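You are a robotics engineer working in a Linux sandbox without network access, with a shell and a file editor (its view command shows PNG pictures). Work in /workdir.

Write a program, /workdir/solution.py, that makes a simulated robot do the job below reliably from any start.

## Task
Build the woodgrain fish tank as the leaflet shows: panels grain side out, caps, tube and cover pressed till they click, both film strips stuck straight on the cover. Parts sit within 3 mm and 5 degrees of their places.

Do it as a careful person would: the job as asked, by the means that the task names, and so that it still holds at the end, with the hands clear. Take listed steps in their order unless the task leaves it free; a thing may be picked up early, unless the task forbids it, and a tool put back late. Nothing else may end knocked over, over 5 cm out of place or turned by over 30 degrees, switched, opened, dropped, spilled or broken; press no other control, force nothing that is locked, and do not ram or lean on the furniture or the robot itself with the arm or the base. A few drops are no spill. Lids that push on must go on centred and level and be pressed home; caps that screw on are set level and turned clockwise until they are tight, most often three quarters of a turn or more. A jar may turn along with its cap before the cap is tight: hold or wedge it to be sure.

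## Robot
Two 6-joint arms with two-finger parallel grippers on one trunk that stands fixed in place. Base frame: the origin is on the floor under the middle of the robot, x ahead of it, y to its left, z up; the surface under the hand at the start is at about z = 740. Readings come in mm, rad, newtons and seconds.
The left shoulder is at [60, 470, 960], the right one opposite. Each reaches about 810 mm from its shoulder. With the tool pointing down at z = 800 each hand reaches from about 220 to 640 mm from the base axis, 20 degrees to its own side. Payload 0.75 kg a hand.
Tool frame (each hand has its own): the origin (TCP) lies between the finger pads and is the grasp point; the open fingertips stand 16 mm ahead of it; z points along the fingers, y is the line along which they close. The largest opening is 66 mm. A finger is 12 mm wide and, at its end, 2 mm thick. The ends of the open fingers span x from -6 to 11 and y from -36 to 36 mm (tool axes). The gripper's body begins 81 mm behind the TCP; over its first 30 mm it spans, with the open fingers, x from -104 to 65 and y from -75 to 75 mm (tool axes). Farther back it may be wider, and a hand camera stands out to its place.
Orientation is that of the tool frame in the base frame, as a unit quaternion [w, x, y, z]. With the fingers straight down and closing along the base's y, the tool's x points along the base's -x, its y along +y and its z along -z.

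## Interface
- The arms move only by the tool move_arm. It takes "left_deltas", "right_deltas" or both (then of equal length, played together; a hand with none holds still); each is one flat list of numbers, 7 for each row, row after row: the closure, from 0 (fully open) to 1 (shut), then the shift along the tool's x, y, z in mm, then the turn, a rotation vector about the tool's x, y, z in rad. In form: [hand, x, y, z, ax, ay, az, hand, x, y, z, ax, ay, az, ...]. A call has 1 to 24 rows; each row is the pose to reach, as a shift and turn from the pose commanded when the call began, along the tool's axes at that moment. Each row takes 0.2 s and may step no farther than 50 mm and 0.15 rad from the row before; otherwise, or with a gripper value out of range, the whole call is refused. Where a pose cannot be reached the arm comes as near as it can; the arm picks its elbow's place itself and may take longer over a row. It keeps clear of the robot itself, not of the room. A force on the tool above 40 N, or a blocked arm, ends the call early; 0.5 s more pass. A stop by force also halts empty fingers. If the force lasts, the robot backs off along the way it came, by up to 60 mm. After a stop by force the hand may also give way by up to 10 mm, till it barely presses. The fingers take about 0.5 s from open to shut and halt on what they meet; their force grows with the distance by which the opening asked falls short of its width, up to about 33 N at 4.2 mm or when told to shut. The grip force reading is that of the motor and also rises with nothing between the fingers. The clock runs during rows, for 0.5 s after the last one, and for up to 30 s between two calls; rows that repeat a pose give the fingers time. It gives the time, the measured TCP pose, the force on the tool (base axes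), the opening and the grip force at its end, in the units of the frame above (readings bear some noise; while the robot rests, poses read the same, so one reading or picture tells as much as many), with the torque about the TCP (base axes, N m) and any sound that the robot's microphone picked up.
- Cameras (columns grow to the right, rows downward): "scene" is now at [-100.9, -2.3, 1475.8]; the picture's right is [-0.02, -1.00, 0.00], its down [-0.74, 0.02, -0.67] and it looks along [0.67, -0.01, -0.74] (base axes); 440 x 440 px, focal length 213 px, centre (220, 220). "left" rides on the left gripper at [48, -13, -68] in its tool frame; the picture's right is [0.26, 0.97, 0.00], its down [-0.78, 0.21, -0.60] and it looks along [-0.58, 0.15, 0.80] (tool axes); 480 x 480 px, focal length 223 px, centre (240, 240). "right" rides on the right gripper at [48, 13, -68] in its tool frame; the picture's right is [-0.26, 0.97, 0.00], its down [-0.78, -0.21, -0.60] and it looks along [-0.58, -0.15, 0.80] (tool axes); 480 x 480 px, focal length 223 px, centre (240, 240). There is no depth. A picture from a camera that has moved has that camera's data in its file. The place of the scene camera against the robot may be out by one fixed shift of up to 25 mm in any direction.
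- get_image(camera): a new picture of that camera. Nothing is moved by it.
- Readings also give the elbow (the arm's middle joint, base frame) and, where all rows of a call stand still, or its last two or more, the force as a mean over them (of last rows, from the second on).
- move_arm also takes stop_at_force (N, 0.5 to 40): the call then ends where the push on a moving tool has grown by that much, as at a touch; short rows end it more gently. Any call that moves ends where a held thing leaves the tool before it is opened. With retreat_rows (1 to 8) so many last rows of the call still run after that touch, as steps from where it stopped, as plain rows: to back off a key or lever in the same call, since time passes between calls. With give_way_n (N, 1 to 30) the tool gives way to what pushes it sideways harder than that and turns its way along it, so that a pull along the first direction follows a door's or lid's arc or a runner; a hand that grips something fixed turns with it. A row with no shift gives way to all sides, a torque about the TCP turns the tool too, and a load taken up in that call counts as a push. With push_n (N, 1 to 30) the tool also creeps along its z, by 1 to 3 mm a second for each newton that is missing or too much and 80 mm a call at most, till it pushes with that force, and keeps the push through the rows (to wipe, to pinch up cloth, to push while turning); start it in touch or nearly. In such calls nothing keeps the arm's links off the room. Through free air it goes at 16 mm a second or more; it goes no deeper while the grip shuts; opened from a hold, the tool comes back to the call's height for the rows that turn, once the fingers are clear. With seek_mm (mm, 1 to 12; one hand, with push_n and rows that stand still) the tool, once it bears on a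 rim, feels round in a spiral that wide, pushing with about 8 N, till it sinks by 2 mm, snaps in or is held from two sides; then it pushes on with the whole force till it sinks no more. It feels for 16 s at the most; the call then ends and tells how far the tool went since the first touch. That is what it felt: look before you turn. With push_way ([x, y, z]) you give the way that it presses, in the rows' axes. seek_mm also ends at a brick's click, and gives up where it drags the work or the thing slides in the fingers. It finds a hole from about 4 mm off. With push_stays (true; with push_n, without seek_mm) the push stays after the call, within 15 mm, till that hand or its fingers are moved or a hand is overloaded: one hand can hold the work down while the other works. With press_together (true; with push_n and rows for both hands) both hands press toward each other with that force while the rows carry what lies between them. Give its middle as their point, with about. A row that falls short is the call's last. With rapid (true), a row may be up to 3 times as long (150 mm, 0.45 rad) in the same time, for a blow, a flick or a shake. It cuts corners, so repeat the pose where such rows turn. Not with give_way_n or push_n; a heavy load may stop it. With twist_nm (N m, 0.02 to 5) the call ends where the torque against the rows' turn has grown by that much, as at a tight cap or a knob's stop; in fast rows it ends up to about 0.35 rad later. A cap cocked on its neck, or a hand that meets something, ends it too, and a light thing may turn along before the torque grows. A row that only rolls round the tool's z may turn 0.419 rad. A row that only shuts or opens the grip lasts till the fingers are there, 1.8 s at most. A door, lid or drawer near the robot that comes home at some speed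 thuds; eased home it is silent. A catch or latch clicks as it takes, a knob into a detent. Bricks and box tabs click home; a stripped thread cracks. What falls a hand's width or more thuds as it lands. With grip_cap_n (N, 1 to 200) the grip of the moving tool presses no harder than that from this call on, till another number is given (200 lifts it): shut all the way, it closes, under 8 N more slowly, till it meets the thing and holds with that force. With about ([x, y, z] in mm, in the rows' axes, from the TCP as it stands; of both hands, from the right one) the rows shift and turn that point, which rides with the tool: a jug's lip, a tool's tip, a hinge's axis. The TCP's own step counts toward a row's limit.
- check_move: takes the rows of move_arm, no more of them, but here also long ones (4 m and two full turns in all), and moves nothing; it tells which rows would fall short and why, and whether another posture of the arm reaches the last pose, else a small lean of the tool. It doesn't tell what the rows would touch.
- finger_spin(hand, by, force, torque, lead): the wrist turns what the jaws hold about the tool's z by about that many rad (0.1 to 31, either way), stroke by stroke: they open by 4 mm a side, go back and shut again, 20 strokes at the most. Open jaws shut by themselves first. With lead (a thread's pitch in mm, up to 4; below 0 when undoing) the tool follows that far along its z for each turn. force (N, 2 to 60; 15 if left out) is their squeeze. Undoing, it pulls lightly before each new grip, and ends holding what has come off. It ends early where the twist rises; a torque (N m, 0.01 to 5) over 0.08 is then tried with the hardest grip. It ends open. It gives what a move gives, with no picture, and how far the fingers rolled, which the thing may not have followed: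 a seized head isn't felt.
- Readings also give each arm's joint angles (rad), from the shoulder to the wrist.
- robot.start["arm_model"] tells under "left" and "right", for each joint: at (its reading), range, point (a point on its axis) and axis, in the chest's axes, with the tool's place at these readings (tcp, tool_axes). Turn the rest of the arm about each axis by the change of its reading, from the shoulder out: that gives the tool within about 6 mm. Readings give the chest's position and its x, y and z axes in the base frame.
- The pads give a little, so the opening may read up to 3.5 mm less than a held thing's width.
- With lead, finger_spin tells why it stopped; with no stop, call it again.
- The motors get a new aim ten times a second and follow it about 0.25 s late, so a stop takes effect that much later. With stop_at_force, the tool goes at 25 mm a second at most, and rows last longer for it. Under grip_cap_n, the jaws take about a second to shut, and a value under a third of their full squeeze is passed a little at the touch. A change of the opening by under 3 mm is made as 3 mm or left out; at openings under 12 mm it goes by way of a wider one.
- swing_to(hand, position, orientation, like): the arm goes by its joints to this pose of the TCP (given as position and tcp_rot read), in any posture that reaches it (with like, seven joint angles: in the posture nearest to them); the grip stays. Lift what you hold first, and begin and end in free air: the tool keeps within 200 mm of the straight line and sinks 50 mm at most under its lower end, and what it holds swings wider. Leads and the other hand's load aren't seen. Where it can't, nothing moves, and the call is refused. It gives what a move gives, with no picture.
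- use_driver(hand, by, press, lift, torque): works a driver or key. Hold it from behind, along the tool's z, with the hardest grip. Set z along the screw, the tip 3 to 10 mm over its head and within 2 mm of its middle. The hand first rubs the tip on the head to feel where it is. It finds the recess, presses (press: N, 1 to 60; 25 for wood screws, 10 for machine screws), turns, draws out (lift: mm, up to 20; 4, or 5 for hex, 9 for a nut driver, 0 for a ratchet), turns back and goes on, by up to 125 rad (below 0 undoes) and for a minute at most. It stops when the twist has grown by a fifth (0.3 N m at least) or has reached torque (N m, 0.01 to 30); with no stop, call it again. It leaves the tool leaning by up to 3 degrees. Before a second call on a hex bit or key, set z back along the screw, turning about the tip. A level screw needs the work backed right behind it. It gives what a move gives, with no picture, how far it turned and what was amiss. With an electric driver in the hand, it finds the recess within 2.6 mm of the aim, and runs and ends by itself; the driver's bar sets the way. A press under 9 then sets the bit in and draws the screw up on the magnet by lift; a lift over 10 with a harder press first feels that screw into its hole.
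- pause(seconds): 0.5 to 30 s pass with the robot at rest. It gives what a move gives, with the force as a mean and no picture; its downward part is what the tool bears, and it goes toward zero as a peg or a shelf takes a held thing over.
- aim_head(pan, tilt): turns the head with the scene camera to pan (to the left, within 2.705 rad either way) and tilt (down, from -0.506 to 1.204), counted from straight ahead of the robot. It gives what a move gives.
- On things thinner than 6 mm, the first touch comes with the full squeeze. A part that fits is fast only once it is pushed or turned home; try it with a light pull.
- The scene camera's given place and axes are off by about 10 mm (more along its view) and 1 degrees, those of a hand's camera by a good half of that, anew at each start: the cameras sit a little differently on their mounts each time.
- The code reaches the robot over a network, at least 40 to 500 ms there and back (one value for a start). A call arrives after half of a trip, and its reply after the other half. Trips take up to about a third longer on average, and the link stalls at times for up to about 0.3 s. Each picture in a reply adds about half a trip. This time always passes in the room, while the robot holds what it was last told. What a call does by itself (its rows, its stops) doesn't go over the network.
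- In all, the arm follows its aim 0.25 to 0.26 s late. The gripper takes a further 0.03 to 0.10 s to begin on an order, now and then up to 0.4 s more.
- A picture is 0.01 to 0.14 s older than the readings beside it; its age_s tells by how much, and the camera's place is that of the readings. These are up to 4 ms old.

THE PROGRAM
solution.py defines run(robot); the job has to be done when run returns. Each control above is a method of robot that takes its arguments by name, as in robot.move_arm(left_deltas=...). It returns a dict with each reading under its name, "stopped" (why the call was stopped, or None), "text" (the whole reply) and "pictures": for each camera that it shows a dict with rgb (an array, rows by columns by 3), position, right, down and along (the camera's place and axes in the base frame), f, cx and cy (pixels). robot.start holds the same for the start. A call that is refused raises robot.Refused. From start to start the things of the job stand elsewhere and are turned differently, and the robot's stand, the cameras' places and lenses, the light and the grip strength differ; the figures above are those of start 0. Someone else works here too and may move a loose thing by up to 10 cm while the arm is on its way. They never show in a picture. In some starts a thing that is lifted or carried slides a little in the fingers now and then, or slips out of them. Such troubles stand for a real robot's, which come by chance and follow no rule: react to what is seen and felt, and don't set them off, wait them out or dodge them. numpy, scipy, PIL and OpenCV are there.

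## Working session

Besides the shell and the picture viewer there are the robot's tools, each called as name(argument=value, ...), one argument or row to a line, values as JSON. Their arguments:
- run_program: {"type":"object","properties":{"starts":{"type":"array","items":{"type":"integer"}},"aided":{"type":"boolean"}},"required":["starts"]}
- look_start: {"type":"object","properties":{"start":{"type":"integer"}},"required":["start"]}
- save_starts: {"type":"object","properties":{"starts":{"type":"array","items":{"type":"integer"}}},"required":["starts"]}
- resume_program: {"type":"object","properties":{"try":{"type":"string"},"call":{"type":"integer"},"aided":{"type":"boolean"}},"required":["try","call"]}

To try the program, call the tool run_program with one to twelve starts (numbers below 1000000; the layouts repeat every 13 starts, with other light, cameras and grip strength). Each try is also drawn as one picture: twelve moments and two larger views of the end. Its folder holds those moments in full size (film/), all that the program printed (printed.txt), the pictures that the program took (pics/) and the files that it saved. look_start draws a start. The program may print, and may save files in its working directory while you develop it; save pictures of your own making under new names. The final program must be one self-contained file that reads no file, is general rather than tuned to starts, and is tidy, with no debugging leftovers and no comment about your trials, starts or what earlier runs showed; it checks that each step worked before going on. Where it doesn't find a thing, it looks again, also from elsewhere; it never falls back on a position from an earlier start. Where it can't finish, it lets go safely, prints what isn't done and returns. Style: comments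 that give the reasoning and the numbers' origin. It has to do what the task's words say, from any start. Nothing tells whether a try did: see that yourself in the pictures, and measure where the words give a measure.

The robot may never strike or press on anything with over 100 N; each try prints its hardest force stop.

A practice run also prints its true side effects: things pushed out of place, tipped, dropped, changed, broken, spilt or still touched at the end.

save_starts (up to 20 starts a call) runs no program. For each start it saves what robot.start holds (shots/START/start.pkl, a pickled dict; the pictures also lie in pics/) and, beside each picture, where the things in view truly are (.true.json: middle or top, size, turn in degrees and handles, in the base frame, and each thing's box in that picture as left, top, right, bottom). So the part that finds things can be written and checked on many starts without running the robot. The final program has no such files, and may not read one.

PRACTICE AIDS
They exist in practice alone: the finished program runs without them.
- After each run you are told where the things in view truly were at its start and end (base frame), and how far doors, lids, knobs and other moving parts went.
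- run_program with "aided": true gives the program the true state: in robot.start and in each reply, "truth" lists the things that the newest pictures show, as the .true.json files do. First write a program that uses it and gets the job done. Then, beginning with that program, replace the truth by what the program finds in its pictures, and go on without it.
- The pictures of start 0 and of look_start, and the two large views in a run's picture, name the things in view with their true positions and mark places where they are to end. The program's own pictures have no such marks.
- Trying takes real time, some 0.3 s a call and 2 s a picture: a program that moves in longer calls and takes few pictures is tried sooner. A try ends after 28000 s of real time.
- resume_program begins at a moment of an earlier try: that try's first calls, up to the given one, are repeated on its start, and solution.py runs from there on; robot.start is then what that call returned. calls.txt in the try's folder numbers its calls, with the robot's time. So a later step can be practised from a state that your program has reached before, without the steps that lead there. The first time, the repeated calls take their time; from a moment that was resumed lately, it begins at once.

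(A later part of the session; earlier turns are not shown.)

```bash
cd /workdir && cat src/50_find.py src/45_bench.py
```

```text
# ----------------------------------------------------------------------------
# Finding things anew, by colour. This gives a pose to a few millimetres, near
# enough for the edges to take over.
# ----------------------------------------------------------------------------

CAST, GLARE = 0.4, 0.06  # how far a hue may be shifted by a camera's colour cast, and by the light's angle


def likeness(tones, colour, slack=0.0):
    """From 0 to 1. Shade and glare change a surface's brightness by a factor of about 1.6."""
    miss = tones - TONES[colour]
    return np.exp(-0.5 * ((miss[..., 0] / 0.5) ** 2 + (miss[..., 1:] ** 2).sum(-1) / (SPREADS[colour] + slack) ** 2))


def find_board(bench, view):
    """The board is the green rectangle of its size on the table (z = 740 by the task)."""
    cell, height = 5.0, 740 - TABLE
    x, y = np.meshgrid(np.arange(100, 900, cell), np.arange(-750, 750, cell), indexing="ij")
    size = np.rint(2 * BOARD / cell).astype(int)

    def within(values, more):
        return ndimage.uniform_filter(values, size + more) * np.prod(size + more)

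    options = []
    for yaw in np.arange(-15, 16, 1.5) * DEG:
        frame = shift(500, 0, height) @ turn(2, yaw) @ shift(-500)
        tones = tone(view.colours(view.pixels(apply(inv(view.camera.pose) @ frame, np.stack([x, y, 0 * x], -1)))))
        green = likeness(tones, COLOUR["board"], CAST) - likeness(tones, COLOUR["table"], CAST)
        # The rim counts most: the middle is covered with things, and the table shows all round.
        score = 2 * within(green, 0) - 0.8 * within(green, -12) - within(green, 10)
        best = np.unravel_index(score.argmax(), score.shape)
        options.append((score[best], frame @ shift(x[best], y[best])))
    bench.board.put(None, max(options, key=lambda option: option[0])[1], [30, 30, 4, 0.2, 0.2, 2])


class Sight:
    """A view kept for later, pinned to the board, with what the known things should show in it."""

    STEP = 2

    def __init__(self, bench, view):
        self.view = copy.copy(view)
        self.view.camera = next(bench.viewpoints)
        self.view.camera.put(view.camera, np.eye(4), np.zeros(6))
        self.view.camera.hand_to(bench.board)
        self.view.hands = [(piece, inv(view.camera.pose) @ body.pose)
                           for body in bench.solids() if body.hand for piece in body.pieces]
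        self.grid = np.stack(np.meshgrid(*[np.arange(0.0, view.size, self.STEP)] * 2), -1)
        self.predict(bench)
        tones = tone(view.colours(self.grid))
        plain = np.isfinite(self.depth) & np.isin(self.colour, [COLOUR["board"], COLOUR["table"]])
        self.tones = tones - np.median((tones - TONES[self.colour])[plain], 0)

    def predict(self, bench):
        self.eye = self.view.camera.local  # copied, as the filter gives that viewpoint to a later sight
        self.depth, self.colour = np.full(self.grid.shape[:2], np.inf), np.zeros(self.grid.shape[:2], int)
        self.draw(self.view.hands)
        for body in bench.solids():
            if not body.hand:
                self.add(body)

    def add(self, body):
        self.draw([(piece, inv(self.view.camera.pose) @ body.pose) for piece in body.pieces])

    def draw(self, placed):
        """Band by band, as all rays against all faces of a round piece would take over 200 MB."""
        for grid, depths, colours in zip(*(np.array_split(a, 10) for a in (self.grid, self.depth, self.colour))):
            depth, colour = (a.reshape(depths.shape) for a in cast(self.view, placed, grid.reshape(-1, 2)))
            nearer = depth < depths
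            depths[nearer], colours[nearer] = depth[nearer], colour[nearer]

    def votes(self, colours):
        """Per pixel: 1 for one of these colours that no known thing accounts for, -0.5 for any other."""
        match = np.max([likeness(self.tones, colour, GLARE) for colour in colours], 0)
        known = np.maximum(likeness(self.tones, self.colour, GLARE), likeness(self.tones, COLOUR["table"], GLARE))
        return np.where(match > 0.08, match > 2 * known, -0.5)

    def gather(self, votes, points, radius):
        """The votes for points (in the board's frame) on a thing of that radius. Hidden points
        get none, and a thing that would be under 24 pixels across gets fewer."""
        points = apply(inv(self.eye), points)
        pixels, depth = self.view.pixels(points), np.maximum(points[..., 2], 1)
        u, v = np.moveaxis(np.clip(np.rint(pixels / self.STEP), 0, len(votes) - 1).astype(int), -1, 0)
        weight = np.minimum(radius * self.view.f / depth / 12, 1) ** 3
        return votes[v, u] * weight * (self.view.inside(pixels) & (self.depth[v, u] > depth - 6))


def settle(part, pose):
    """A large thing that reaches over the board's edge tips till it lies as low as it can."""
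    if part.small or part.limp:
        return pose
    x, y, z = apply(pose, part.skin).T
    levers = np.stack([np.ones_like(x), y - pose[1, 3], pose[0, 3] - x], 1)
    rise, about_x, about_y = linprog([1, 0, 0], -levers, z - ground(x, y), bounds=[span(-TABLE), span(0.15), span(0.15)]).x
    return shift(*pose[:3, 3]) @ twist([0, 0, rise, about_x, about_y, 0]) @ shift(*-pose[:3, 3]) @ pose


class Poll:
    """The votes of all sights on where a part's surface is. Clutter of its colour, like the leaflet's
    foot, was already there when all parts were accounted for; the sights of that time vote against it."""

    def __init__(self, part, sights):
        shown = {body: [piece for piece in body.pieces if not piece.glass] for body in part.group}
        colours = {colour for pieces in shown.values() for piece in pieces for colour in piece.colours.flat}
        colours -= {COLOUR["unknown"], COLOUR["chrome"]}
        earlier = [] if part.small else part.world.complete_sights
        self.part, self.votes = part, {sight: sight.votes(colours) for sight in sights}
        self.clutter = {sight: np.maximum(sight.votes(colours), 0) * len(sights) / len(earlier) for sight in earlier}
        self.points = np.vstack([apply(inv(part.pose) @ body.pose, skin(pieces, max(part.radius / 12, 3)))
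                                 for body, pieces in shown.items()])
        if part.small:  # its outline is blurred into what lies round it, so only its core counts
            self.points = part.middle + 0.65 * (self.points - part.middle)

    def count(self, ballots, places):
        return sum(sight.gather(votes, places, self.part.radius) for sight, votes in ballots.items())

    def at(self, places):
        return self.count(self.votes, places) - self.count(self.clutter, places)

    def finds_clutter(self, pose):
        now, before = (np.mean(self.count(ballots, apply(pose, self.points))) for ballots in (self.votes, self.clutter))
        return before > 0.4 * max(now, 1)


def likely_poses(poll, last=None):
    """The poses at rest in which the part's surface gathers most votes: for each of the best few places,
    a list of the ways in which it may lie there. It seldom gets over 10 cm from where it last was."""
    part, points = poll.part, poll.points
    cell = float(np.clip(part.radius / 30, 3, 10))
    x, y = np.meshgrid(np.arange(-190, 430, cell), np.arange(-600, 520, cell), indexing="ij")
    floor = part.world.floor(x, y) if part.small else ground(x, y)

    @functools.lru_cache(None)
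    def layer(level):
        return poll.at(np.stack([x, y, floor + level * cell], -1)).astype(np.float32)

    rim = int(1.5 * part.radius / cell) + 2
    totals = np.zeros((len(part.rests), *np.add(x.shape, 2 * rim)), np.float32)
    for rest, total in zip(part.rests, totals):
        for i, j, level in np.rint(apply(rest, points) / cell).astype(int):
            total[rim - i:rim - i + x.shape[0], rim - j:rim - j + x.shape[1]] += layer(level)
    totals = totals[:, rim:-rim, rim:-rim] / len(points)
    best = totals.max(0) - (0 if last is None else np.maximum(np.hypot(x - last[0], y - last[1]) / 100 - 1, 0) / 2)
    for _ in range(4):
        near = np.hypot(x - x.flat[best.argmax()], y - y.flat[best.argmax()]) < 10 + part.radius / 2
        places, scores = np.stack([x[near], y[near], floor[near]], 1), totals[:, near]
        poses = []
        for k in np.argsort(-scores.max(1)):
            pose = shift(*places[scores[k].argmax()]) @ part.rests[k]
            if scores[k].max() > scores.max() - 0.6 and all(np.trace(pose[:3, :3].T @ other[:3, :3]) < 2.6 for other in poses):
                poses.append(pose)
        yield [settle(part, pose) for pose in poses[:9]]
        best[near] = -np.inf


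def tumbled_poses(poll, pose):
    """The likeliest poses near this one for a long part that has fallen on or against something. For each
    way in which it may have rolled, a cloud of guesses is drawn ever tighter round those with most votes."""
    part, options = poll.part, []
    place = shift(*apply(pose, part.middle)) @ turn(2, np.arctan2(-pose[0, 1], pose[1, 1]))
    for end, roll in itertools.product((0, 180), range(0, 360, 15)):
        rolled = turn(2, end * DEG) @ turn(1, roll * DEG) @ shift(*-part.middle)
        points, best = apply(rolled, poll.points[::2]), np.array([[0, 0, 8, 0, 0, 0]] * 10)
        for reach in np.geomspace(15, 1.5, 6):
            jitter = part.world.random.normal(size=(150, 6)) * reach * [1, 1, 0.7, 0.5 * DEG, 0, 0.5 * DEG]
            guesses = np.vstack([best, np.tile(best, (15, 1)) + jitter])
            scores = poll.at(np.array([apply(place @ twist(guess), points) for guess in guesses])).mean(1)
            best = guesses[np.argsort(-scores)[:10]]
        options.append((scores.max(), place @ twist(best.mean(0)) @ rolled))
    return [pose for _, pose in sorted(options, key=lambda option: -option[0])[:12]]


def fallen_pose(part):
    """Where the part would be if it had dropped straight down from where it last was, as back into its holder."""
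    if part.limp:
        return flattened(inv(part.world.board.pose) @ part.pose) @ ON_BLOCK
    room, pose = Room(standing(part.world, part)), part.pose
    fall = next((z for z in range(0, 400, 2) if not room.admits(shift(z=-z) @ pose, part.skin, -1.5)), 2) - 2
    return inv(part.world.board.pose) @ shift(z=-fall) @ pose


def on_any_face(cover, pose):
    """The poses near this one in which the cover lies on its rim, its top, its slope or its back, either end ahead."""
    for roll, end in itertools.product((0, 180, -135, 90), (0, 180)):
        rolled = pose @ shift(*cover.middle) @ turn(2, end * DEG) @ turn(1, roll * DEG) @ shift(*-cover.middle)
        yield shift(z=apply(pose, cover.skin)[:, 2].min() - apply(rolled, cover.skin)[:, 2].min()) @ rolled


def tally(supports):
    """The share of found edge points among several supports, and their number."""
    shares, counts = np.array([(0, 0), *supports], float).T
    return shares @ counts / max(counts.sum(), 1), counts.sum()


def try_poses(poll, poses):
    """Fits the part's edges from each pose. If the sights bear the best one out, gives the
    evidence for it, the share of its edges that they show, and the filter's state with it."""
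    part, results = poll.part, []
    bench, group, saved = part.world, part.group, part.world.save()
    part.mark(True)
    sigmas = [3, 3, 0.7, 0.5, 0.5, 20] if part.small else [5, 5, 0.5, 0.2, 0.2, 4] if part.limp else [5, 5, 3, 2.5, 2.5, 4]
    for pose in poses:
        bench.restore(saved)
        part.put(bench.board, pose, sigmas, inv(pose) @ shift(*apply(pose, part.middle)))
        views = sorted((sight.view for sight in poll.votes), key=lambda view: -len(bench.marks(view, group).owner))
        for view in views[:4]:
            bench.fit(view, group)
        # Only edges that fit to half a pixel tell similar poses apart; in doubt, a thing rather stands than lies.
        (close, _), (share, count) = (tally(support for view in views[:4] for support in bench.support(view, group, within).values())
                                      for within in (0.55, 1.2))
        results.append((close + 0.05 * pose[2, 2], share, count, bench.save(), views[4:]))
    close, share, count, fitted, unused = max(results, key=lambda result: result[0])
    bench.restore(fitted)
    # The leaflet's pictures can pass for a part, but nothing lies under it.
    leaflet = Room([(piece, shift(z=-20) @ bench.leaflet.pose) for piece in bench.leaflet.pieces])
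    result = None
    possible = leaflet.admits(part.pose, part.skin, -5) and not part.doubled
    if share > 0.72 and count > 12 and possible and not poll.finds_clutter(part.local):
        for view in unused:
            bench.fit(view, group)
        result = (close - 0.5) * np.sqrt(count), share, bench.save()
    bench.restore(saved)
    part.mark(False)
    return result


def candidates(poll):
    """Lists of poses to try: under where the part last was, wherever its colour shows, and tumbled about there."""
    def with_lookalikes(poses):
        """The cover is black all over, and has nearly the same outline on any face."""
        return [*on_any_face(part, poses[0]), *poses[1:]] if known and part is part.world.cover else poses

    part = poll.part
    known = not np.allclose(part.local, np.eye(4))
    firsts = [fallen_pose(part)] if known and not part.small else []
    yield from (with_lookalikes([pose]) for pose in firsts)
    for poses in likely_poses(poll, apply(inv(part.world.board.pose), part.centre) if known else None):
        firsts.append(poses[0])
        yield with_lookalikes(poses)
    yield from (tumbled_poses(poll, pose) for pose in firsts[:3] if known and not (part.small or part.limp))


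def find(part, sights):
    """Takes the pose with most evidence, or the first that leaves no doubt."""
    bench, poll, results = part.world, Poll(part, sights), []
    if part is bench.leaflet:
        # It only has to be kept clear of; its colour places it well enough for that.
        part.put(bench.board, next(likely_poses(poll))[0], np.zeros(6))
        results.append((1, 1, bench.save()))
    else:
        for result in filter(None, (try_poses(poll, poses) for poses in candidates(poll))):
            results.append(result)
            if result[1] > 0.9:
                break
    part.mark(bool(results))
    if results:
        bench.restore(max(results, key=lambda result: result[0])[2])
        for sight, body in itertools.product(sights, part.group):
            sight.add(body)
# ----------------------------------------------------------------------------
# The kit: how each part can lie and be gripped, and where it belongs.
# ----------------------------------------------------------------------------

# The tool's pose on the part, the width gripped, the opening to come with, and a penalty. Where there is
# little to hold on to, the hand sinks by some mm more before it shuts, till the fingertips are on the board.
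# Into a grasp with a finger `inside` a hollow part, the hand goes along its fingers, not straight down.
Grasp = collections.namedtuple("Grasp", "pose width opening penalty sink inside", defaults=[0, False])

TILTS = np.arange(-60, 61, 7.5) * DEG
# The corners of a fingertip, and the middle of the pad behind it.
TIP_CORNERS, TIP = np.array([[-0.4, 0, 13.5], [9.9, 0, 13.5]]), np.array([4.6, 0, 8])
PALMS = skin(palm_shape("left") + palm_shape("right"), 8)


def pinches(point, closing, width, play, penalty=0.0, down=-EZ, sink=0):
    """Grasps at every tilt about the closing line and with the hand either way round.
    The pads lie over the point, and the fingertips reach just as far down as it."""
    grasps = []
    for sign, tilt in itertools.product((1, -1), TILTS):
        pose = np.eye(4)
        pose[:3, :3] = np.column_stack([np.cross(sign * closing, down), sign * closing, down])
        pose = pose @ turn(1, tilt)
        reach = ((TIP_CORNERS - TIP) @ pose[:3, :3].T @ down).max()
        pose[:3, 3] = point - reach * down - pose[:3, :3] @ TIP
        grasps.append(Grasp(pose, width, min(width + 2 * play, OPEN), penalty + 0.6 * tilt ** 2, sink))
    return grasps


def turned(rest, first, last, step=5):
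    return [turn(2, yaw * DEG) @ rest for yaw in range(first, last, step)]


def pokes(point, play):
    """Ways to set the fingertips, twice the play apart, onto a flat top."""
    return [g for pose in turned(np.eye(4), 0, 180, 45) for g in pinches(point, pose[:3, 0], 0, play)]


ANY_WAY, EITHER_END = turned(np.eye(4), 0, 360), turned(np.eye(4), -90, 90)


class Part(Node):
    """A loose thing. `rests` are the poses in which it can lie on a flat top; lifted by `rise`,
    it is clear of its holder or seat, and an empty hand is clear of it. `presses` are the ways
    to bear on its top. One that isn't steady would fall over or roll if it were set down; a limp
    one has its shape, and can be taken, only where it lies on the block."""

    def __init__(self, world, name, pieces, rests, grasps=(), presses=(), rise=45.0, steady=True, limp=False):
        super().__init__(world, name, world.board, pieces=pieces)
        self.rests, self.presses, self.rise, self.steady, self.limp = rests, presses, rise, steady, limp
        # A hand that leans far over would touch the part with its palm or its camera.
        body = Room([(piece, np.eye(4)) for piece in pieces])
        self.grasps = [grasp for grasp in grasps if body.admits(grasp.pose, PALMS, 5)]
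        corners = np.vstack([piece.points for piece in pieces])
        self.middle, self.radius = (corners.min(0) + corners.max(0)) / 2, np.linalg.norm(np.ptp(corners, axis=0)) / 2
        self.small, self.skin = self.radius < 50, skin(pieces, max(self.radius / 25, 3))
        self.found = self.sought = False
        self.inspected_at = np.inf  # where it last was looked at closely
        self.balked = 0  # how often it wouldn't go home since it was last gripped

    @property
    def centre(self):
        return apply(self.pose, self.middle)

    @property
    def inspected(self):
        return np.linalg.norm(self.centre - self.inspected_at) < 12

    @property
    def toppled(self):
        return self.small and not self.hand and self.pose[2, 2] < 0.5

    @property
    def capsized(self):
        """Whether it is the cover and has rolled over, or is held from its open side."""
        return self is self.world.cover and (self.local[2, 2] > 0 if self.hand else self.pose[2, 2] < 0.8)

    @property
    def stands(self):
        """Whether it can be set down upright to be gripped anew."""
        return self.steady and not self.capsized

    @property
    def group(self):
        """The part and all that is built on it."""
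        return [part for part in self.world.parts if part.rides_on(self)]

    @property
    def doubled(self):
        """Whether it has been fitted onto another panel, cap or strip, so that its middle lies within that one."""
        likes = [other for other in self.world.parts if other.found and other is not self and other.name[-3:] == self.name[-3:]]
        return any((np.abs(apply(inv(other.pose), self.centre) - other.middle) < np.ptp(other.skin, axis=0) / 2 + 1.5).all()
                   for other in likes)

    def mark(self, found):
        for part in self.group:
            part.found, part.sought = found, False

    def tire_of(self, used):
        """Makes a grasp and its likes dearer, so that a second try doesn't fail as the first did."""
        self.grasps, self.presses = (
            [g._replace(penalty=g.penalty + (np.abs((g.pose - used.pose) * [60, 60, 60, 1]).max() < 10)) for g in grasps]
            for grasps in (self.grasps, self.presses))

    def unsettle(self, mm):
        """It may have slid by about so much: between the pads, or on what it stands on."""
        if self.hand:
            self.doubt(mm * np.array([1, 0.1, 1, 0.2, 2, 0.2]), inv(self.local) @ shift(*TIP))
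        else:
            self.doubt(mm * np.array([1, 1, 0.1, 0.05, 0.05, 0.5]), inv(self.pose) @ shift(*self.pose[:3, 3]))


def make_panel(world, length):
    # By its faces anywhere along the top; one that lies flat, across its edges.
    places = np.arange(-90, 91, 15.0)
    places = places[np.abs(places) < length / 2 - 10]
    grasps = [g for y in places for g in pinches([0, y, 21], EX, 4, 6, (y / 60) ** 2)]
    grasps += [g for y in places for s in (-1, 1) for g in pinches([-s, y, 20], EZ, 40, 5, 3, s * EX, sink=4.5)]
    rests = [rest for s in (-1, 1) for rest in turned(shift(z=2) @ turn(1, s * np.pi / 2) @ shift(z=-20), -90, 90)]
    name = "long panel" if length > 150 else "short panel"
    return Part(world, name, panel_shape(length), rests, grasps, rise=62, steady=False)


def make_cap(world):
    ways = [turn(2, a)[:3, 0] for a in np.arange(0, 180, 15) * DEG]
    grasps = [g for closing in ways for g in pinches([0, 0, 3.5], closing, 15, 5)]
    # Where room is short, it is taken higher up and with less play.
    grasps += [g for closing in ways for g in pinches([0, 0, 6.5], closing, 15, 3, 1.5)]
    # One that lies on its side, with its x down, is taken by its sides, so near its top that the
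    # fingertips don't stick out under it once it is upright; or else from end to end.
    for down, closing in (turn(2, roll * DEG)[:3, :2].T for roll in (0, -20, 20)):
        grasps += pinches((5.5 - 8 * abs(down[1])) * down + 10.5 * EZ, closing, 15, 3, 0.5 + abs(down[1]), down)
    grasps += pinches([5, 0, 9.6], EZ, 19, 5, 2, EX)
    rests = [np.eye(4), *turned(shift(-9, 0, 7.6) @ turn(1, np.pi / 2), 0, 360, 45)]
    # Fingertips 6 mm apart straddle the dome's top; wider apart, they would cock the cap. Their ends have to be level.
    presses = [Grasp(shift(z=12) @ pose @ shift(*-6.6 * EZ - TIP_CORNERS.mean(0)), 0, 6, (lean / 20) ** 2)
               for lean in range(-24, 25, 8) for pose in turned(turn(0, np.pi + lean * DEG), 0, 360, 20)]
    return Part(world, "cap", cap_shape(), rests, grasps, presses)


def make_tube(world):
    # Its seat is at the end of the arms' reach, so the hand may also lean round it toward the robot.
    grasps = [g for lean in (0, 15) for closing, _, up in [turn(1, -lean * DEG)[:3, :3].T] for y in range(-30, 31, 15)
              for g in pinches(y * EY - (5.5 - lean / 15) * up, closing, 15, 6, (y / 30) ** 2 + lean / 40, -up)]
    return Part(world, "tube", tube_shape(), turned(shift(z=8), -90, 90), grasps, pinches([0, 0, 6.5], EX, 0, 4.5), steady=False)


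UPSIDE_DOWN = shift(z=30) @ turn(1, np.pi)  # the cover on its flat top


def make_cover(world):
    grasps = [g for y in range(-45, 46, 15) for g in pinches([0, y, 1.5], EX, 56, 5, (y / 30) ** 2, sink=3)]
    # One that has rolled over is taken by an end wall, 18 mm deep from its open side.
    grasps += [g._replace(pose=g.pose @ shift(z=18), inside=True)
               for y in span(93.5) for g in pinches([2, y, 0], EY, 3, 8, 2, EZ) if g.pose[2, 2] > 0.7]
    return Part(world, "cover", cover_shape(), ANY_WAY, grasps, pokes([4, 0, 30], 4.5))


SIGHTS = 14  # the filter keeps track of where so many past pictures were taken from


class Bench(World):
    """The green board and all that stands on or round it."""

    def __init__(self):
        super().__init__()
        self.board = Node(self, "board", pieces=board_shape())
        self.viewpoints = itertools.cycle([Node(self, "viewpoint") for _ in range(SIGHTS)])
        self.complete_sights = []  # those of the first search that found all parts
        self.platform = Fixture(self, "platform", pieces=platform_shape())
        self.table = Fixture(self, "table", self.board, pieces=table_shape())
        self.rack = Fixture(self, "rack", self.board, shift(-68, 280), rack_shape())
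        self.block = Fixture(self, "block", self.board, shift(-107.5, 0), block_shape())
        self.rest = Fixture(self, "rest", self.board, shift(-110, -300), rest_shape())

        self.plinth = Part(self, "plinth", plinth_shape(), EITHER_END, [
            g for x, y in POSTS for closing in (EX, EY)
            for g in pinches([x, y, 26] - 3 * np.sign([x, y, 0]) * closing, closing, 18, 8)])
        self.panels = [make_panel(self, length) for length in (121, 121, 201, 201)]
        self.caps = [make_cap(self) for _ in POSTS]
        self.tank = Part(self, "tank", tank_shape(), EITHER_END,
                         [g for x in span(58.5) for g in pinches([x, 0, 94], EX, 3, 9)], rise=75)
        self.hood = Part(self, "hood", hood_shape(), ANY_WAY,
                         pinches([HANDLE, 0, 12], EX, 12, 7) + pinches([HANDLE, 0, 12], EY, 44, 8, 1.0))
        self.tube = make_tube(self)
        self.cover = make_cover(self)
        self.strips = [Part(self, "film strip", strip_shape(DROOP), turned(ON_BLOCK, -90, 90),
                            presses=pokes([0, 0, 0.5], 0), limp=True) for _ in STRIP_HOMES]
        self.leaflet = Part(self, "leaflet", leaflet_shape(), turned(np.eye(4), -40, 41))
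        # Of things of one colour the larger comes first, as the smaller would fit into its outline.
        self.parts = [self.leaflet, self.plinth, self.hood, self.cover, self.tank,
                      *self.panels[::-1], *self.strips, self.tube, *self.caps]

        # What lies in a holder is first expected there; the panels lean 5 degrees in their slots.
        homes = [(panel, self.rack, shift(x, 0, 8) @ turn(1, -5 * DEG), [1, 2, 0.3, 0.1, 2, 0.3])
                 for panel, x in zip(self.panels, RACK_SLOTS)]
        homes += [(strip, self.block, home, [1, 1, 0.5, 0.1, 0.1, 0.5]) for strip, home in zip(self.strips, STRIP_HOMES)]
        homes += [(self.tube, self.rest, shift(z=19), [1, 0.7, 0.5, 0.1, 0, 0.3])]
        for part, holder, local, sigmas in homes:
            part.put(holder, local, sigmas)
            part.found = True

    def bodies(self):
        return [self.board] + [part for part in self.parts if part.found]

    def floor(self, x, y):
        """The height of the broad top or post, if any, on which a small thing would come to lie."""
        height, plinth_tops = ground(x, y), [(self.plinth, which) for which in (0, 1, 7, 13, 19)]
        for body, which in ((self.rack, 0), (self.block, 0), *plinth_tops, (self.hood, 1)):
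            if body.found:
                slab, frame = body.pieces[which], inv(self.board.pose) @ body.pose
                low, high = slab.points.min(0), slab.points.max(0)
                places = apply(inv(frame), np.stack([x, y, height], -1))
                over = ((places > low) & (places < high))[..., :2].all(-1)
                height = np.where(over, height + high[2] - places[..., 2], height)
        return height


def ground(x, y):
    """The height of the board, or of the table beside it."""
    return np.where((np.abs(x) < BOARD[0]) & (np.abs(y) < BOARD[1]), 0.0, TABLE)
```

```bash
cd /workdir && cat src/20_shapes.py src/25_parts.py; cat dev/ov.py dev/refind.py /tmp/rf.sh
```

```text
# ----------------------------------------------------------------------------
# Shapes: every thing is a few convex pieces, which serve both to predict its
# edges in a picture and to keep the hands off it.
# ----------------------------------------------------------------------------

# Each surface's median RGB in pictures balanced on the board, and the spread of its hue.
COLOURS = {
    "table": ((175, 153, 106), 0.1), "board": ((145, 180, 140), 0.1),
    "dark": ((80, 79, 70), 0.1), "dark side": ((33, 34, 28), 0.15),
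    "grain": ((220, 150, 90), 0.25), "grain side": ((100, 66, 33), 0.3),
    "pale": ((230, 218, 177), 0.08), "pale side": ((125, 116, 88), 0.08),
    "wood": ((110, 84, 55), 0.2), "white": ((212, 214, 197), 0.1), "silver": ((195, 203, 188), 0.08),
    "gold": ((112, 104, 40), 0.28), "chrome": ((140, 143, 130), 0.1),
    # Against these two no edge is sought: it couldn't be told from their own.
    "print": ((212, 214, 197), 0.1), "unknown": ((128, 128, 128), 9.0),
}
COLOUR = {name: i for i, name in enumerate(COLOURS)}
MATERIAL = np.array([COLOUR[name.split()[0]] for name in COLOURS])


class Piece:
    """A convex solid. `paint` names its colour, or does so for a face's normal. The light comes from
    above, so that may be a pair: the colour of a face while it looks up, and a darker one otherwise."""

    def __init__(self, points, paint, creases=False, edges=True, glass=False):
        hull = ConvexHull(np.asarray(points, float))
        planes, face = np.unique(hull.equations.round(4) + 0.0, axis=0, return_inverse=True)
        self.points, self.triangles = hull.points[hull.vertices], hull.points[hull.simplices]
        self.normals, self.offsets = planes[:, :3], planes[:, 3]
        self.colours = np.array([[COLOUR[name] for name in np.broadcast_to(paint(n) if callable(paint) else paint, 2)]
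                                 for n in self.normals])
        self.creases, self.glass = creases, glass
        found = [(*np.delete(hull.simplices[i], k), face[i], face[j])
                 for i, others in enumerate(hull.neighbors) for k, j in enumerate(others)
                 if edges and not glass and i < j and face[i] != face[j]]
        found = np.array(found, int).reshape(-1, 4)
        self.ends, self.faces = hull.points[found[:, :2]], found[:, 2:]


def box(xs, ys, zs, paint, bevel=0.0, **options):
    corners = np.array(list(itertools.product(xs, ys, zs)), float)
    if bevel:
        inward = bevel * np.sign(corners.mean(0) - corners)
        corners = np.vstack([corners + inward * (1 - axis) for axis in np.eye(3)])
    return Piece(corners, paint, **options)


def lathe(profile, paint, frame=np.eye(4), sides=20, **options):
    """A solid of revolution about z from (radius, height) pairs."""
    angles = np.arange(sides) * 2 * np.pi / sides
    points = [(r * np.cos(a), r * np.sin(a), z) for r, z in profile for a in angles]
    return Piece(apply(frame, points), paint, **options)


def skin(pieces, spacing):
    """Points all over the pieces' surfaces, their corners among them."""
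    points = []
    for a, b, c in np.concatenate([piece.triangles for piece in pieces]):
        n = int(np.linalg.norm([a - b, b - c, c - a], axis=1).max() / spacing) + 1
        i, j = np.triu_indices(n + 1)
        points.append(a + np.outer(j / n, b - a) + np.outer(i / n, c - b))
    points = np.vstack([piece.points for piece in pieces] + points)
    return points[np.unique(np.rint(points / spacing), axis=0, return_index=True)[1]]


def span(half, middle=0.0):
    return middle - half, middle + half


BLACK, GRAIN, PALE = ((name, name + " side") for name in ("dark", "grain", "pale"))


# A thing's frame: the origin under its middle, x away from the robot and y to the
# left when it stands as in the leaflet. Outer sizes are the kit's and the task's;
# the details were measured in close pictures.

def finger_shape(sign):
    """A finger, from its gripping face: the blade as it looks, its end at its full 2 mm, and the root."""
    blade = [(x, y, 13.5) for x in (-0.4, 9.9) for y in (0.1, 0.4)]
    blade += [(-22, 5.9, -48.1), (-22, 25, -48.1), (19.5, 6.2, -36.1), (19.5, 23.3, -36.1)]
    root = [(x, y, z) for x, z in ((19, -34), (26, -42), (28, -50), (25, -58), (-23, -45), (-25, -90), (18, -90))
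            for y in (4.5, 24.5 if z > -40 else 29)]
    return [Piece(np.array(blade) * [1, sign, 1], "dark side"),
            box((-0.4, 9.9), (0, 2 * sign), (0, 13.5), "unknown", glass=True),
            Piece(np.array(root) * [1, sign, 1], "unknown", edges=False)]


def palm_shape(side):
    """The fingers' rail, the motor, the block on the back, the camera and the wrist."""
    blocks = (((-30, 29), span(75), (-118, -81)), ((-27, 30), span(20), (-165, -118)),
              ((-104, -27), span(42), (-152, -100)), ((38, 65), span(12, -14 * SIDE[side]), (-88, -63)))
    return [box(*block, "unknown", edges=False) for block in blocks] + [
        lathe([(44, -235), (44, -150)], "unknown", sides=8, edges=False)]


def forearm_shape():
    """From the wrist back to the elbow."""
    return [lathe([(42, -FOREARM), (42, 0)], "unknown", sides=8, edges=False)]


BOARD = np.array([170.0, 430.0])  # half sizes of the green board
TABLE = -9.0  # the table's top, from the board's


def board_shape():
    return [box(span(BOARD[0]), span(BOARD[1]), (TABLE, 0), ("board", "table"), creases=True)]


def table_shape():
    """The table, as far as it matters round the board."""
    return [box((-190, 430), (-600, 520), (-50, TABLE), "table", edges=False)]


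def platform_shape():
    """What the arms stand on, in the base frame; check_move refuses poses up to x = 182 and z = 836."""
    return [box((-300, 195), span(700), (600, 850), "unknown", glass=True)]


def leaflet_shape():
    """It leans on its stand like a tent."""
    return [Piece([(x, y, z) for x, z in ((-96, 0), (0, 265), (96, 0)) for y in span(210)], "print", edges=False)]


RACK_SLOTS = (-57, -19, 19, 57)


def rack_shape():
    return [box(span(72), span(50), (0, 8), "wood", edges=False)] + [
        box(span(2.5, x + side), span(50), (8, 18), "wood", edges=False) for x in RACK_SLOTS for side in (-5, 5)]


def block_shape():
    return [box(span(40), span(60), (0, 23.5), "unknown", edges=False)]


def rest_shape():
    return [box(span(18), span(50), (0, 8), "wood", edges=False)] + [
        box(span(4, x), span(4, y), (8, 25), "wood", edges=False) for x in (-13, 13) for y in (-44, 44)]


FOLD, TAB = 66.0, 22.0  # where a film strip's end bends, and its length from there
DROOP = -6.5  # degrees by which the ends are bent where they overhang the block
ON_BLOCK = shift(z=24.5)
STRIP_HOMES = [shift(x) @ ON_BLOCK for x in span(27.5)]


def strip_shape(bend):
    """Its grained face. The ends are bent up by so many degrees."""
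    end = apply(shift(y=FOLD) @ turn(0, bend * DEG), list(itertools.product(span(13.5), (0, TAB), (0.2, 0.5))))
    return [box(span(13.5), span(FOLD), (0.2, 0.5), "grain"), Piece(end, "grain"), Piece(end * [1, -1, 1], "grain")]


def panel_shape(length):
    """The grain faces -x."""
    return [box(span(2), span(length / 2), (0, 40), lambda normal: GRAIN if normal[0] < -0.5 else PALE, creases=True)]


POSTS = [(67.5 * sx, 107.5 * sy) for sx in (1, -1) for sy in (1, -1)]
FLOOR, POST_TOP = 8.0, 48.0


def plinth_shape():
    """A floor and four posts, each with a peg and with two grooves, 6 mm wide and deep."""
    pieces = [box(span(75), span(115), (0, FLOOR), BLACK, 1.0)]
    for x, y in POSTS:
        for xs, ys in ((span(6), span(6)), ((-6, -3), (-12, 6)), ((3, 6), (-12, 6)),
                       ((-12, 6), (-6, -3)), ((-12, 6), (3, 6))):
            pieces.append(box(x + np.sign(x) * np.array(xs), y + np.sign(y) * np.array(ys),
                              (FLOOR - 1, POST_TOP), BLACK, 1.0))
        pieces.append(lathe([(2.9, 47), (2.9, 55), (2, 56)], BLACK, shift(x, y), 12))
    return pieces


def tank_shape():
    """Only the black rim shows reliably; the glass is there to be kept clear of."""
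    walls = [wall for s in (-1, 1) for wall in (((s * 60, s * 57), span(100)), (span(60), (s * 100, s * 97)))]
    return ([box(*wall, (110, 120), "dark side") for wall in walls]
            + [box(*wall, (0, 110), "unknown", glass=True) for wall in walls])


HANDLE, PADS, LAMP = -30.0, 30.0, 35.0  # their places behind the hood's middle


def hood_shape():
    """Lip, plate, handle and reflector; at each end a pad for the cover, a socket and a clip."""
    pieces = [box(span(56), span(96), (0, 5), "dark side", edges=False),
              box(span(62), span(102), (4.2, 9), BLACK, 1.2),
              box(span(5.8, HANDLE), span(21.8), (8, 26.7), BLACK, 1.0),
              box(span(16, PADS), span(66), (8, 9.3), "silver")]
    for s in (-1, 1):
        pieces += [box(span(24, PADS), (s * 69, s * 92), (9, 13), "dark", edges=False),
                   box(span(11, LAMP), (s * 69, s * 78), (12, 31), ("white", "unknown"), 0.5)]
        pieces += [box(span(2.5, LAMP + x), span(3, s * 58), (8, 25), "unknown", edges=False) for x in span(10.5)]
    return pieces


def cover_shape():
    outline = ((28, 0), (28, 30), (-6, 30), (-28, 8), (-28, 0))
    return [Piece([(x, y, z) for x, z in outline for y in span(95)], BLACK, creases=True)]


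def tube_shape():
    """Its origin is the middle of its axis."""
    return [lathe([(radius, first), (radius, last)], paint, turn(0, np.pi / 2), 24)
            for radius, first, last, paint in ((7.75, -58, 58, "white"), (8, 58, 68, "chrome"), (8, -68, -58, "chrome"))]


def cap_shape():
    dome = [(7.6 * np.cos(a), 12 + 7.2 * np.sin(a)) for a in np.array([0, 20, 40, 60, 80]) * DEG]
    return [lathe([(7.1, 0), (7.6, 0.5), *dome], "gold")]


# ov.py run cols size call[:name[:half]][-] ...   pictures with the fitted edges ('-' at the end: without)
exec(open('/workdir/dev/replay.py').read())
def setstate(b,snap):
    N=[n for n in b.nodes if len(snap)==len(b.nodes) or n is not b.platform]
    for n,(par,loc,q,found) in zip(N,snap):
        n.parent=None if par is None else N[par]; n.local=loc; n.found=found
        if q is not None: n.joints=q; n.weights=n.basis(q)
if __name__=="__main__":
  os.system("rm -f /workdir/v/a.png")
  D=load(sys.argv[1]); b,rig,head=make(D['start']); ims=[]; size=int(sys.argv[3])
  for a in sys.argv[4:]:
    plain=a.endswith('-'); i,*z=a.rstrip('-').split(':'); e=D['log'][int(i)-1]; (k,p),=e['rep']['pictures'].items()
    v=View(p,head if k=='scene' else getattr(rig,k).camera); setstate(b,e['after'] if 'after' in e else next(l['after'] for l in D['log'][int(i)::-1] if 'after' in l))
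    B=[f for a_ in rig.arms for f in a_.fingers]+b.bodies(); crop=None; w=v.size
    if z:
        w=2*int(z[-1])
        if len(z)==3: u=[int(z[0]),int(z[1])]
        else:
            X=getattr(rig,z[0]).tool.pose[:3,3] if z[0] in SIDE else [apply(q.pose,q.middle) for q in b.parts if (q.hand if z[0]=='held' else z[0] in q.name)][0]
            u=v.pixels(apply(inv(v.camera.pose),X)); u=u if k=='scene' else v.size-1-u
        crop=(*u,w)
    ims.append(overlay(b,v,p['rgb'],[] if plain else B,size/w,crop,flip=k!='scene',text=f'{i} {k[0]}')[:size,:size])
  sheet(ims,int(sys.argv[2]))
# refind.py run first last name [v]: repeats a search on the logged pictures first..last
exec(open('/workdir/dev/w.py').read())
def gather_sights(R,a,z):
    b=R.b; kept=[]
    for i in [p for p in R.pics if a<=p<=z]:
        v=R.at(i,'after')
        if i==max(p for p in R.pics if p<=z): R.at(i); b.fit(v,b.bodies())
        for arm in R.rig.arms:
            w=next((e['rep'][arm.side+'_width'] for e in R.D['log'][:i][::-1] if 'left_width' in e['rep']),66)
            for limb,fr in zip(arm.limbs,arm.limb_frames(arm.tool.joints,w)): limb.local=fr
        s=Sight(b,v); s.rgb=R.rgb; kept.append((s,s.view.camera.local))
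    for s,l in kept: s.view.camera.put(b.board,l,[1,1,1,.1,.1,.1])
    for s,l in kept: s.predict(b)
    return [s for s,_ in kept]
def setup(run,a,z,name):
    R=Run(run); b=R.b
    if a>1:
        old=gather_sights(R,1,events(run,'find hood')[0][0])
        for p in b.parts:
            if not p.found: find(p,old)
        b.complete_sights=old
    sights=gather_sights(R,a,z)
    return R,sights,next(p for p in b.parts if name in p.name and not p.found)
if __name__=='__main__':
    run,a,z,name=sys.argv[1],int(sys.argv[2]),int(sys.argv[3]),sys.argv[4]
    R,sights,part=setup(run,a,z,name); b=R.b
    _tp=try_poses;_t=tally;Q=[]
    def tally(s): r=_t(s); Q.append(r); return r
    def try_poses(P,poses):
        Q.clear(); t=time.time(); r=_tp(P,poses); part=P.part; pts=apply(poses[0],P.points)
        print(len(poses),r and (round(float(r[0]),1),round(float(r[1]),2)),apply(poses[0],part.middle).round(),f'votes {np.mean(P.count(P.votes,pts)):.2f} - {np.mean(P.count(P.clutter,pts)):.2f}',' '.join(f'{a[0]:.2f},{c[0]:.2f}/{c[1]:.0f}' for a,c in sorted(zip(Q[::2],Q[1::2]),key=lambda x:-x[0][0])[:3]),f'{time.time()-t:.0f}s'); return r
    if len(sys.argv)>5:
        P=Poll(part,sights); row=[]
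        for s,v in P.votes.items():
            im=cv2.resize(s.rgb[...,::-1],v.shape[::-1]).astype(float); im[v>0]=im[v>0]*.3+[180,0,180]; im[v==0]=im[v==0]*.6+[100,50,0]; row.append(cv2.resize(im.clip(0,255).astype(np.uint8),(240,240)))
        cv2.imwrite(f'/tmp/row_{run[-3:]}.png',np.hstack(row[:5]))
    t=time.time(); find(part,sights); tr=[t for t in R.truth or [] if name.split()[-1] in t['name']]
    B=np.array([t['centre'] for e in R.D['log'] for t in e['rep'].get('truth') or [] if 'stand' in t['name']][0])-[-68,280,9]
    print(run[-3:],part.found,apply(part.local,part.middle).round(),'x',part.local[:3,0],'y',part.local[:3,1],'true',[((t['centre']-B).astype(int).tolist(),t['tilt']) for t in tr if t['tilt']>6 or len(tr)==1],f'{time.time()-t:.0f}s')
cd /workdir
for c in "$@"; do set -- $(echo $c | tr , ' '); echo "== $c"; timeout 280 python3 dev/refind.py $1 $2 $3 cover 2>&1 | tail -5 | cut -c1-170; done
```

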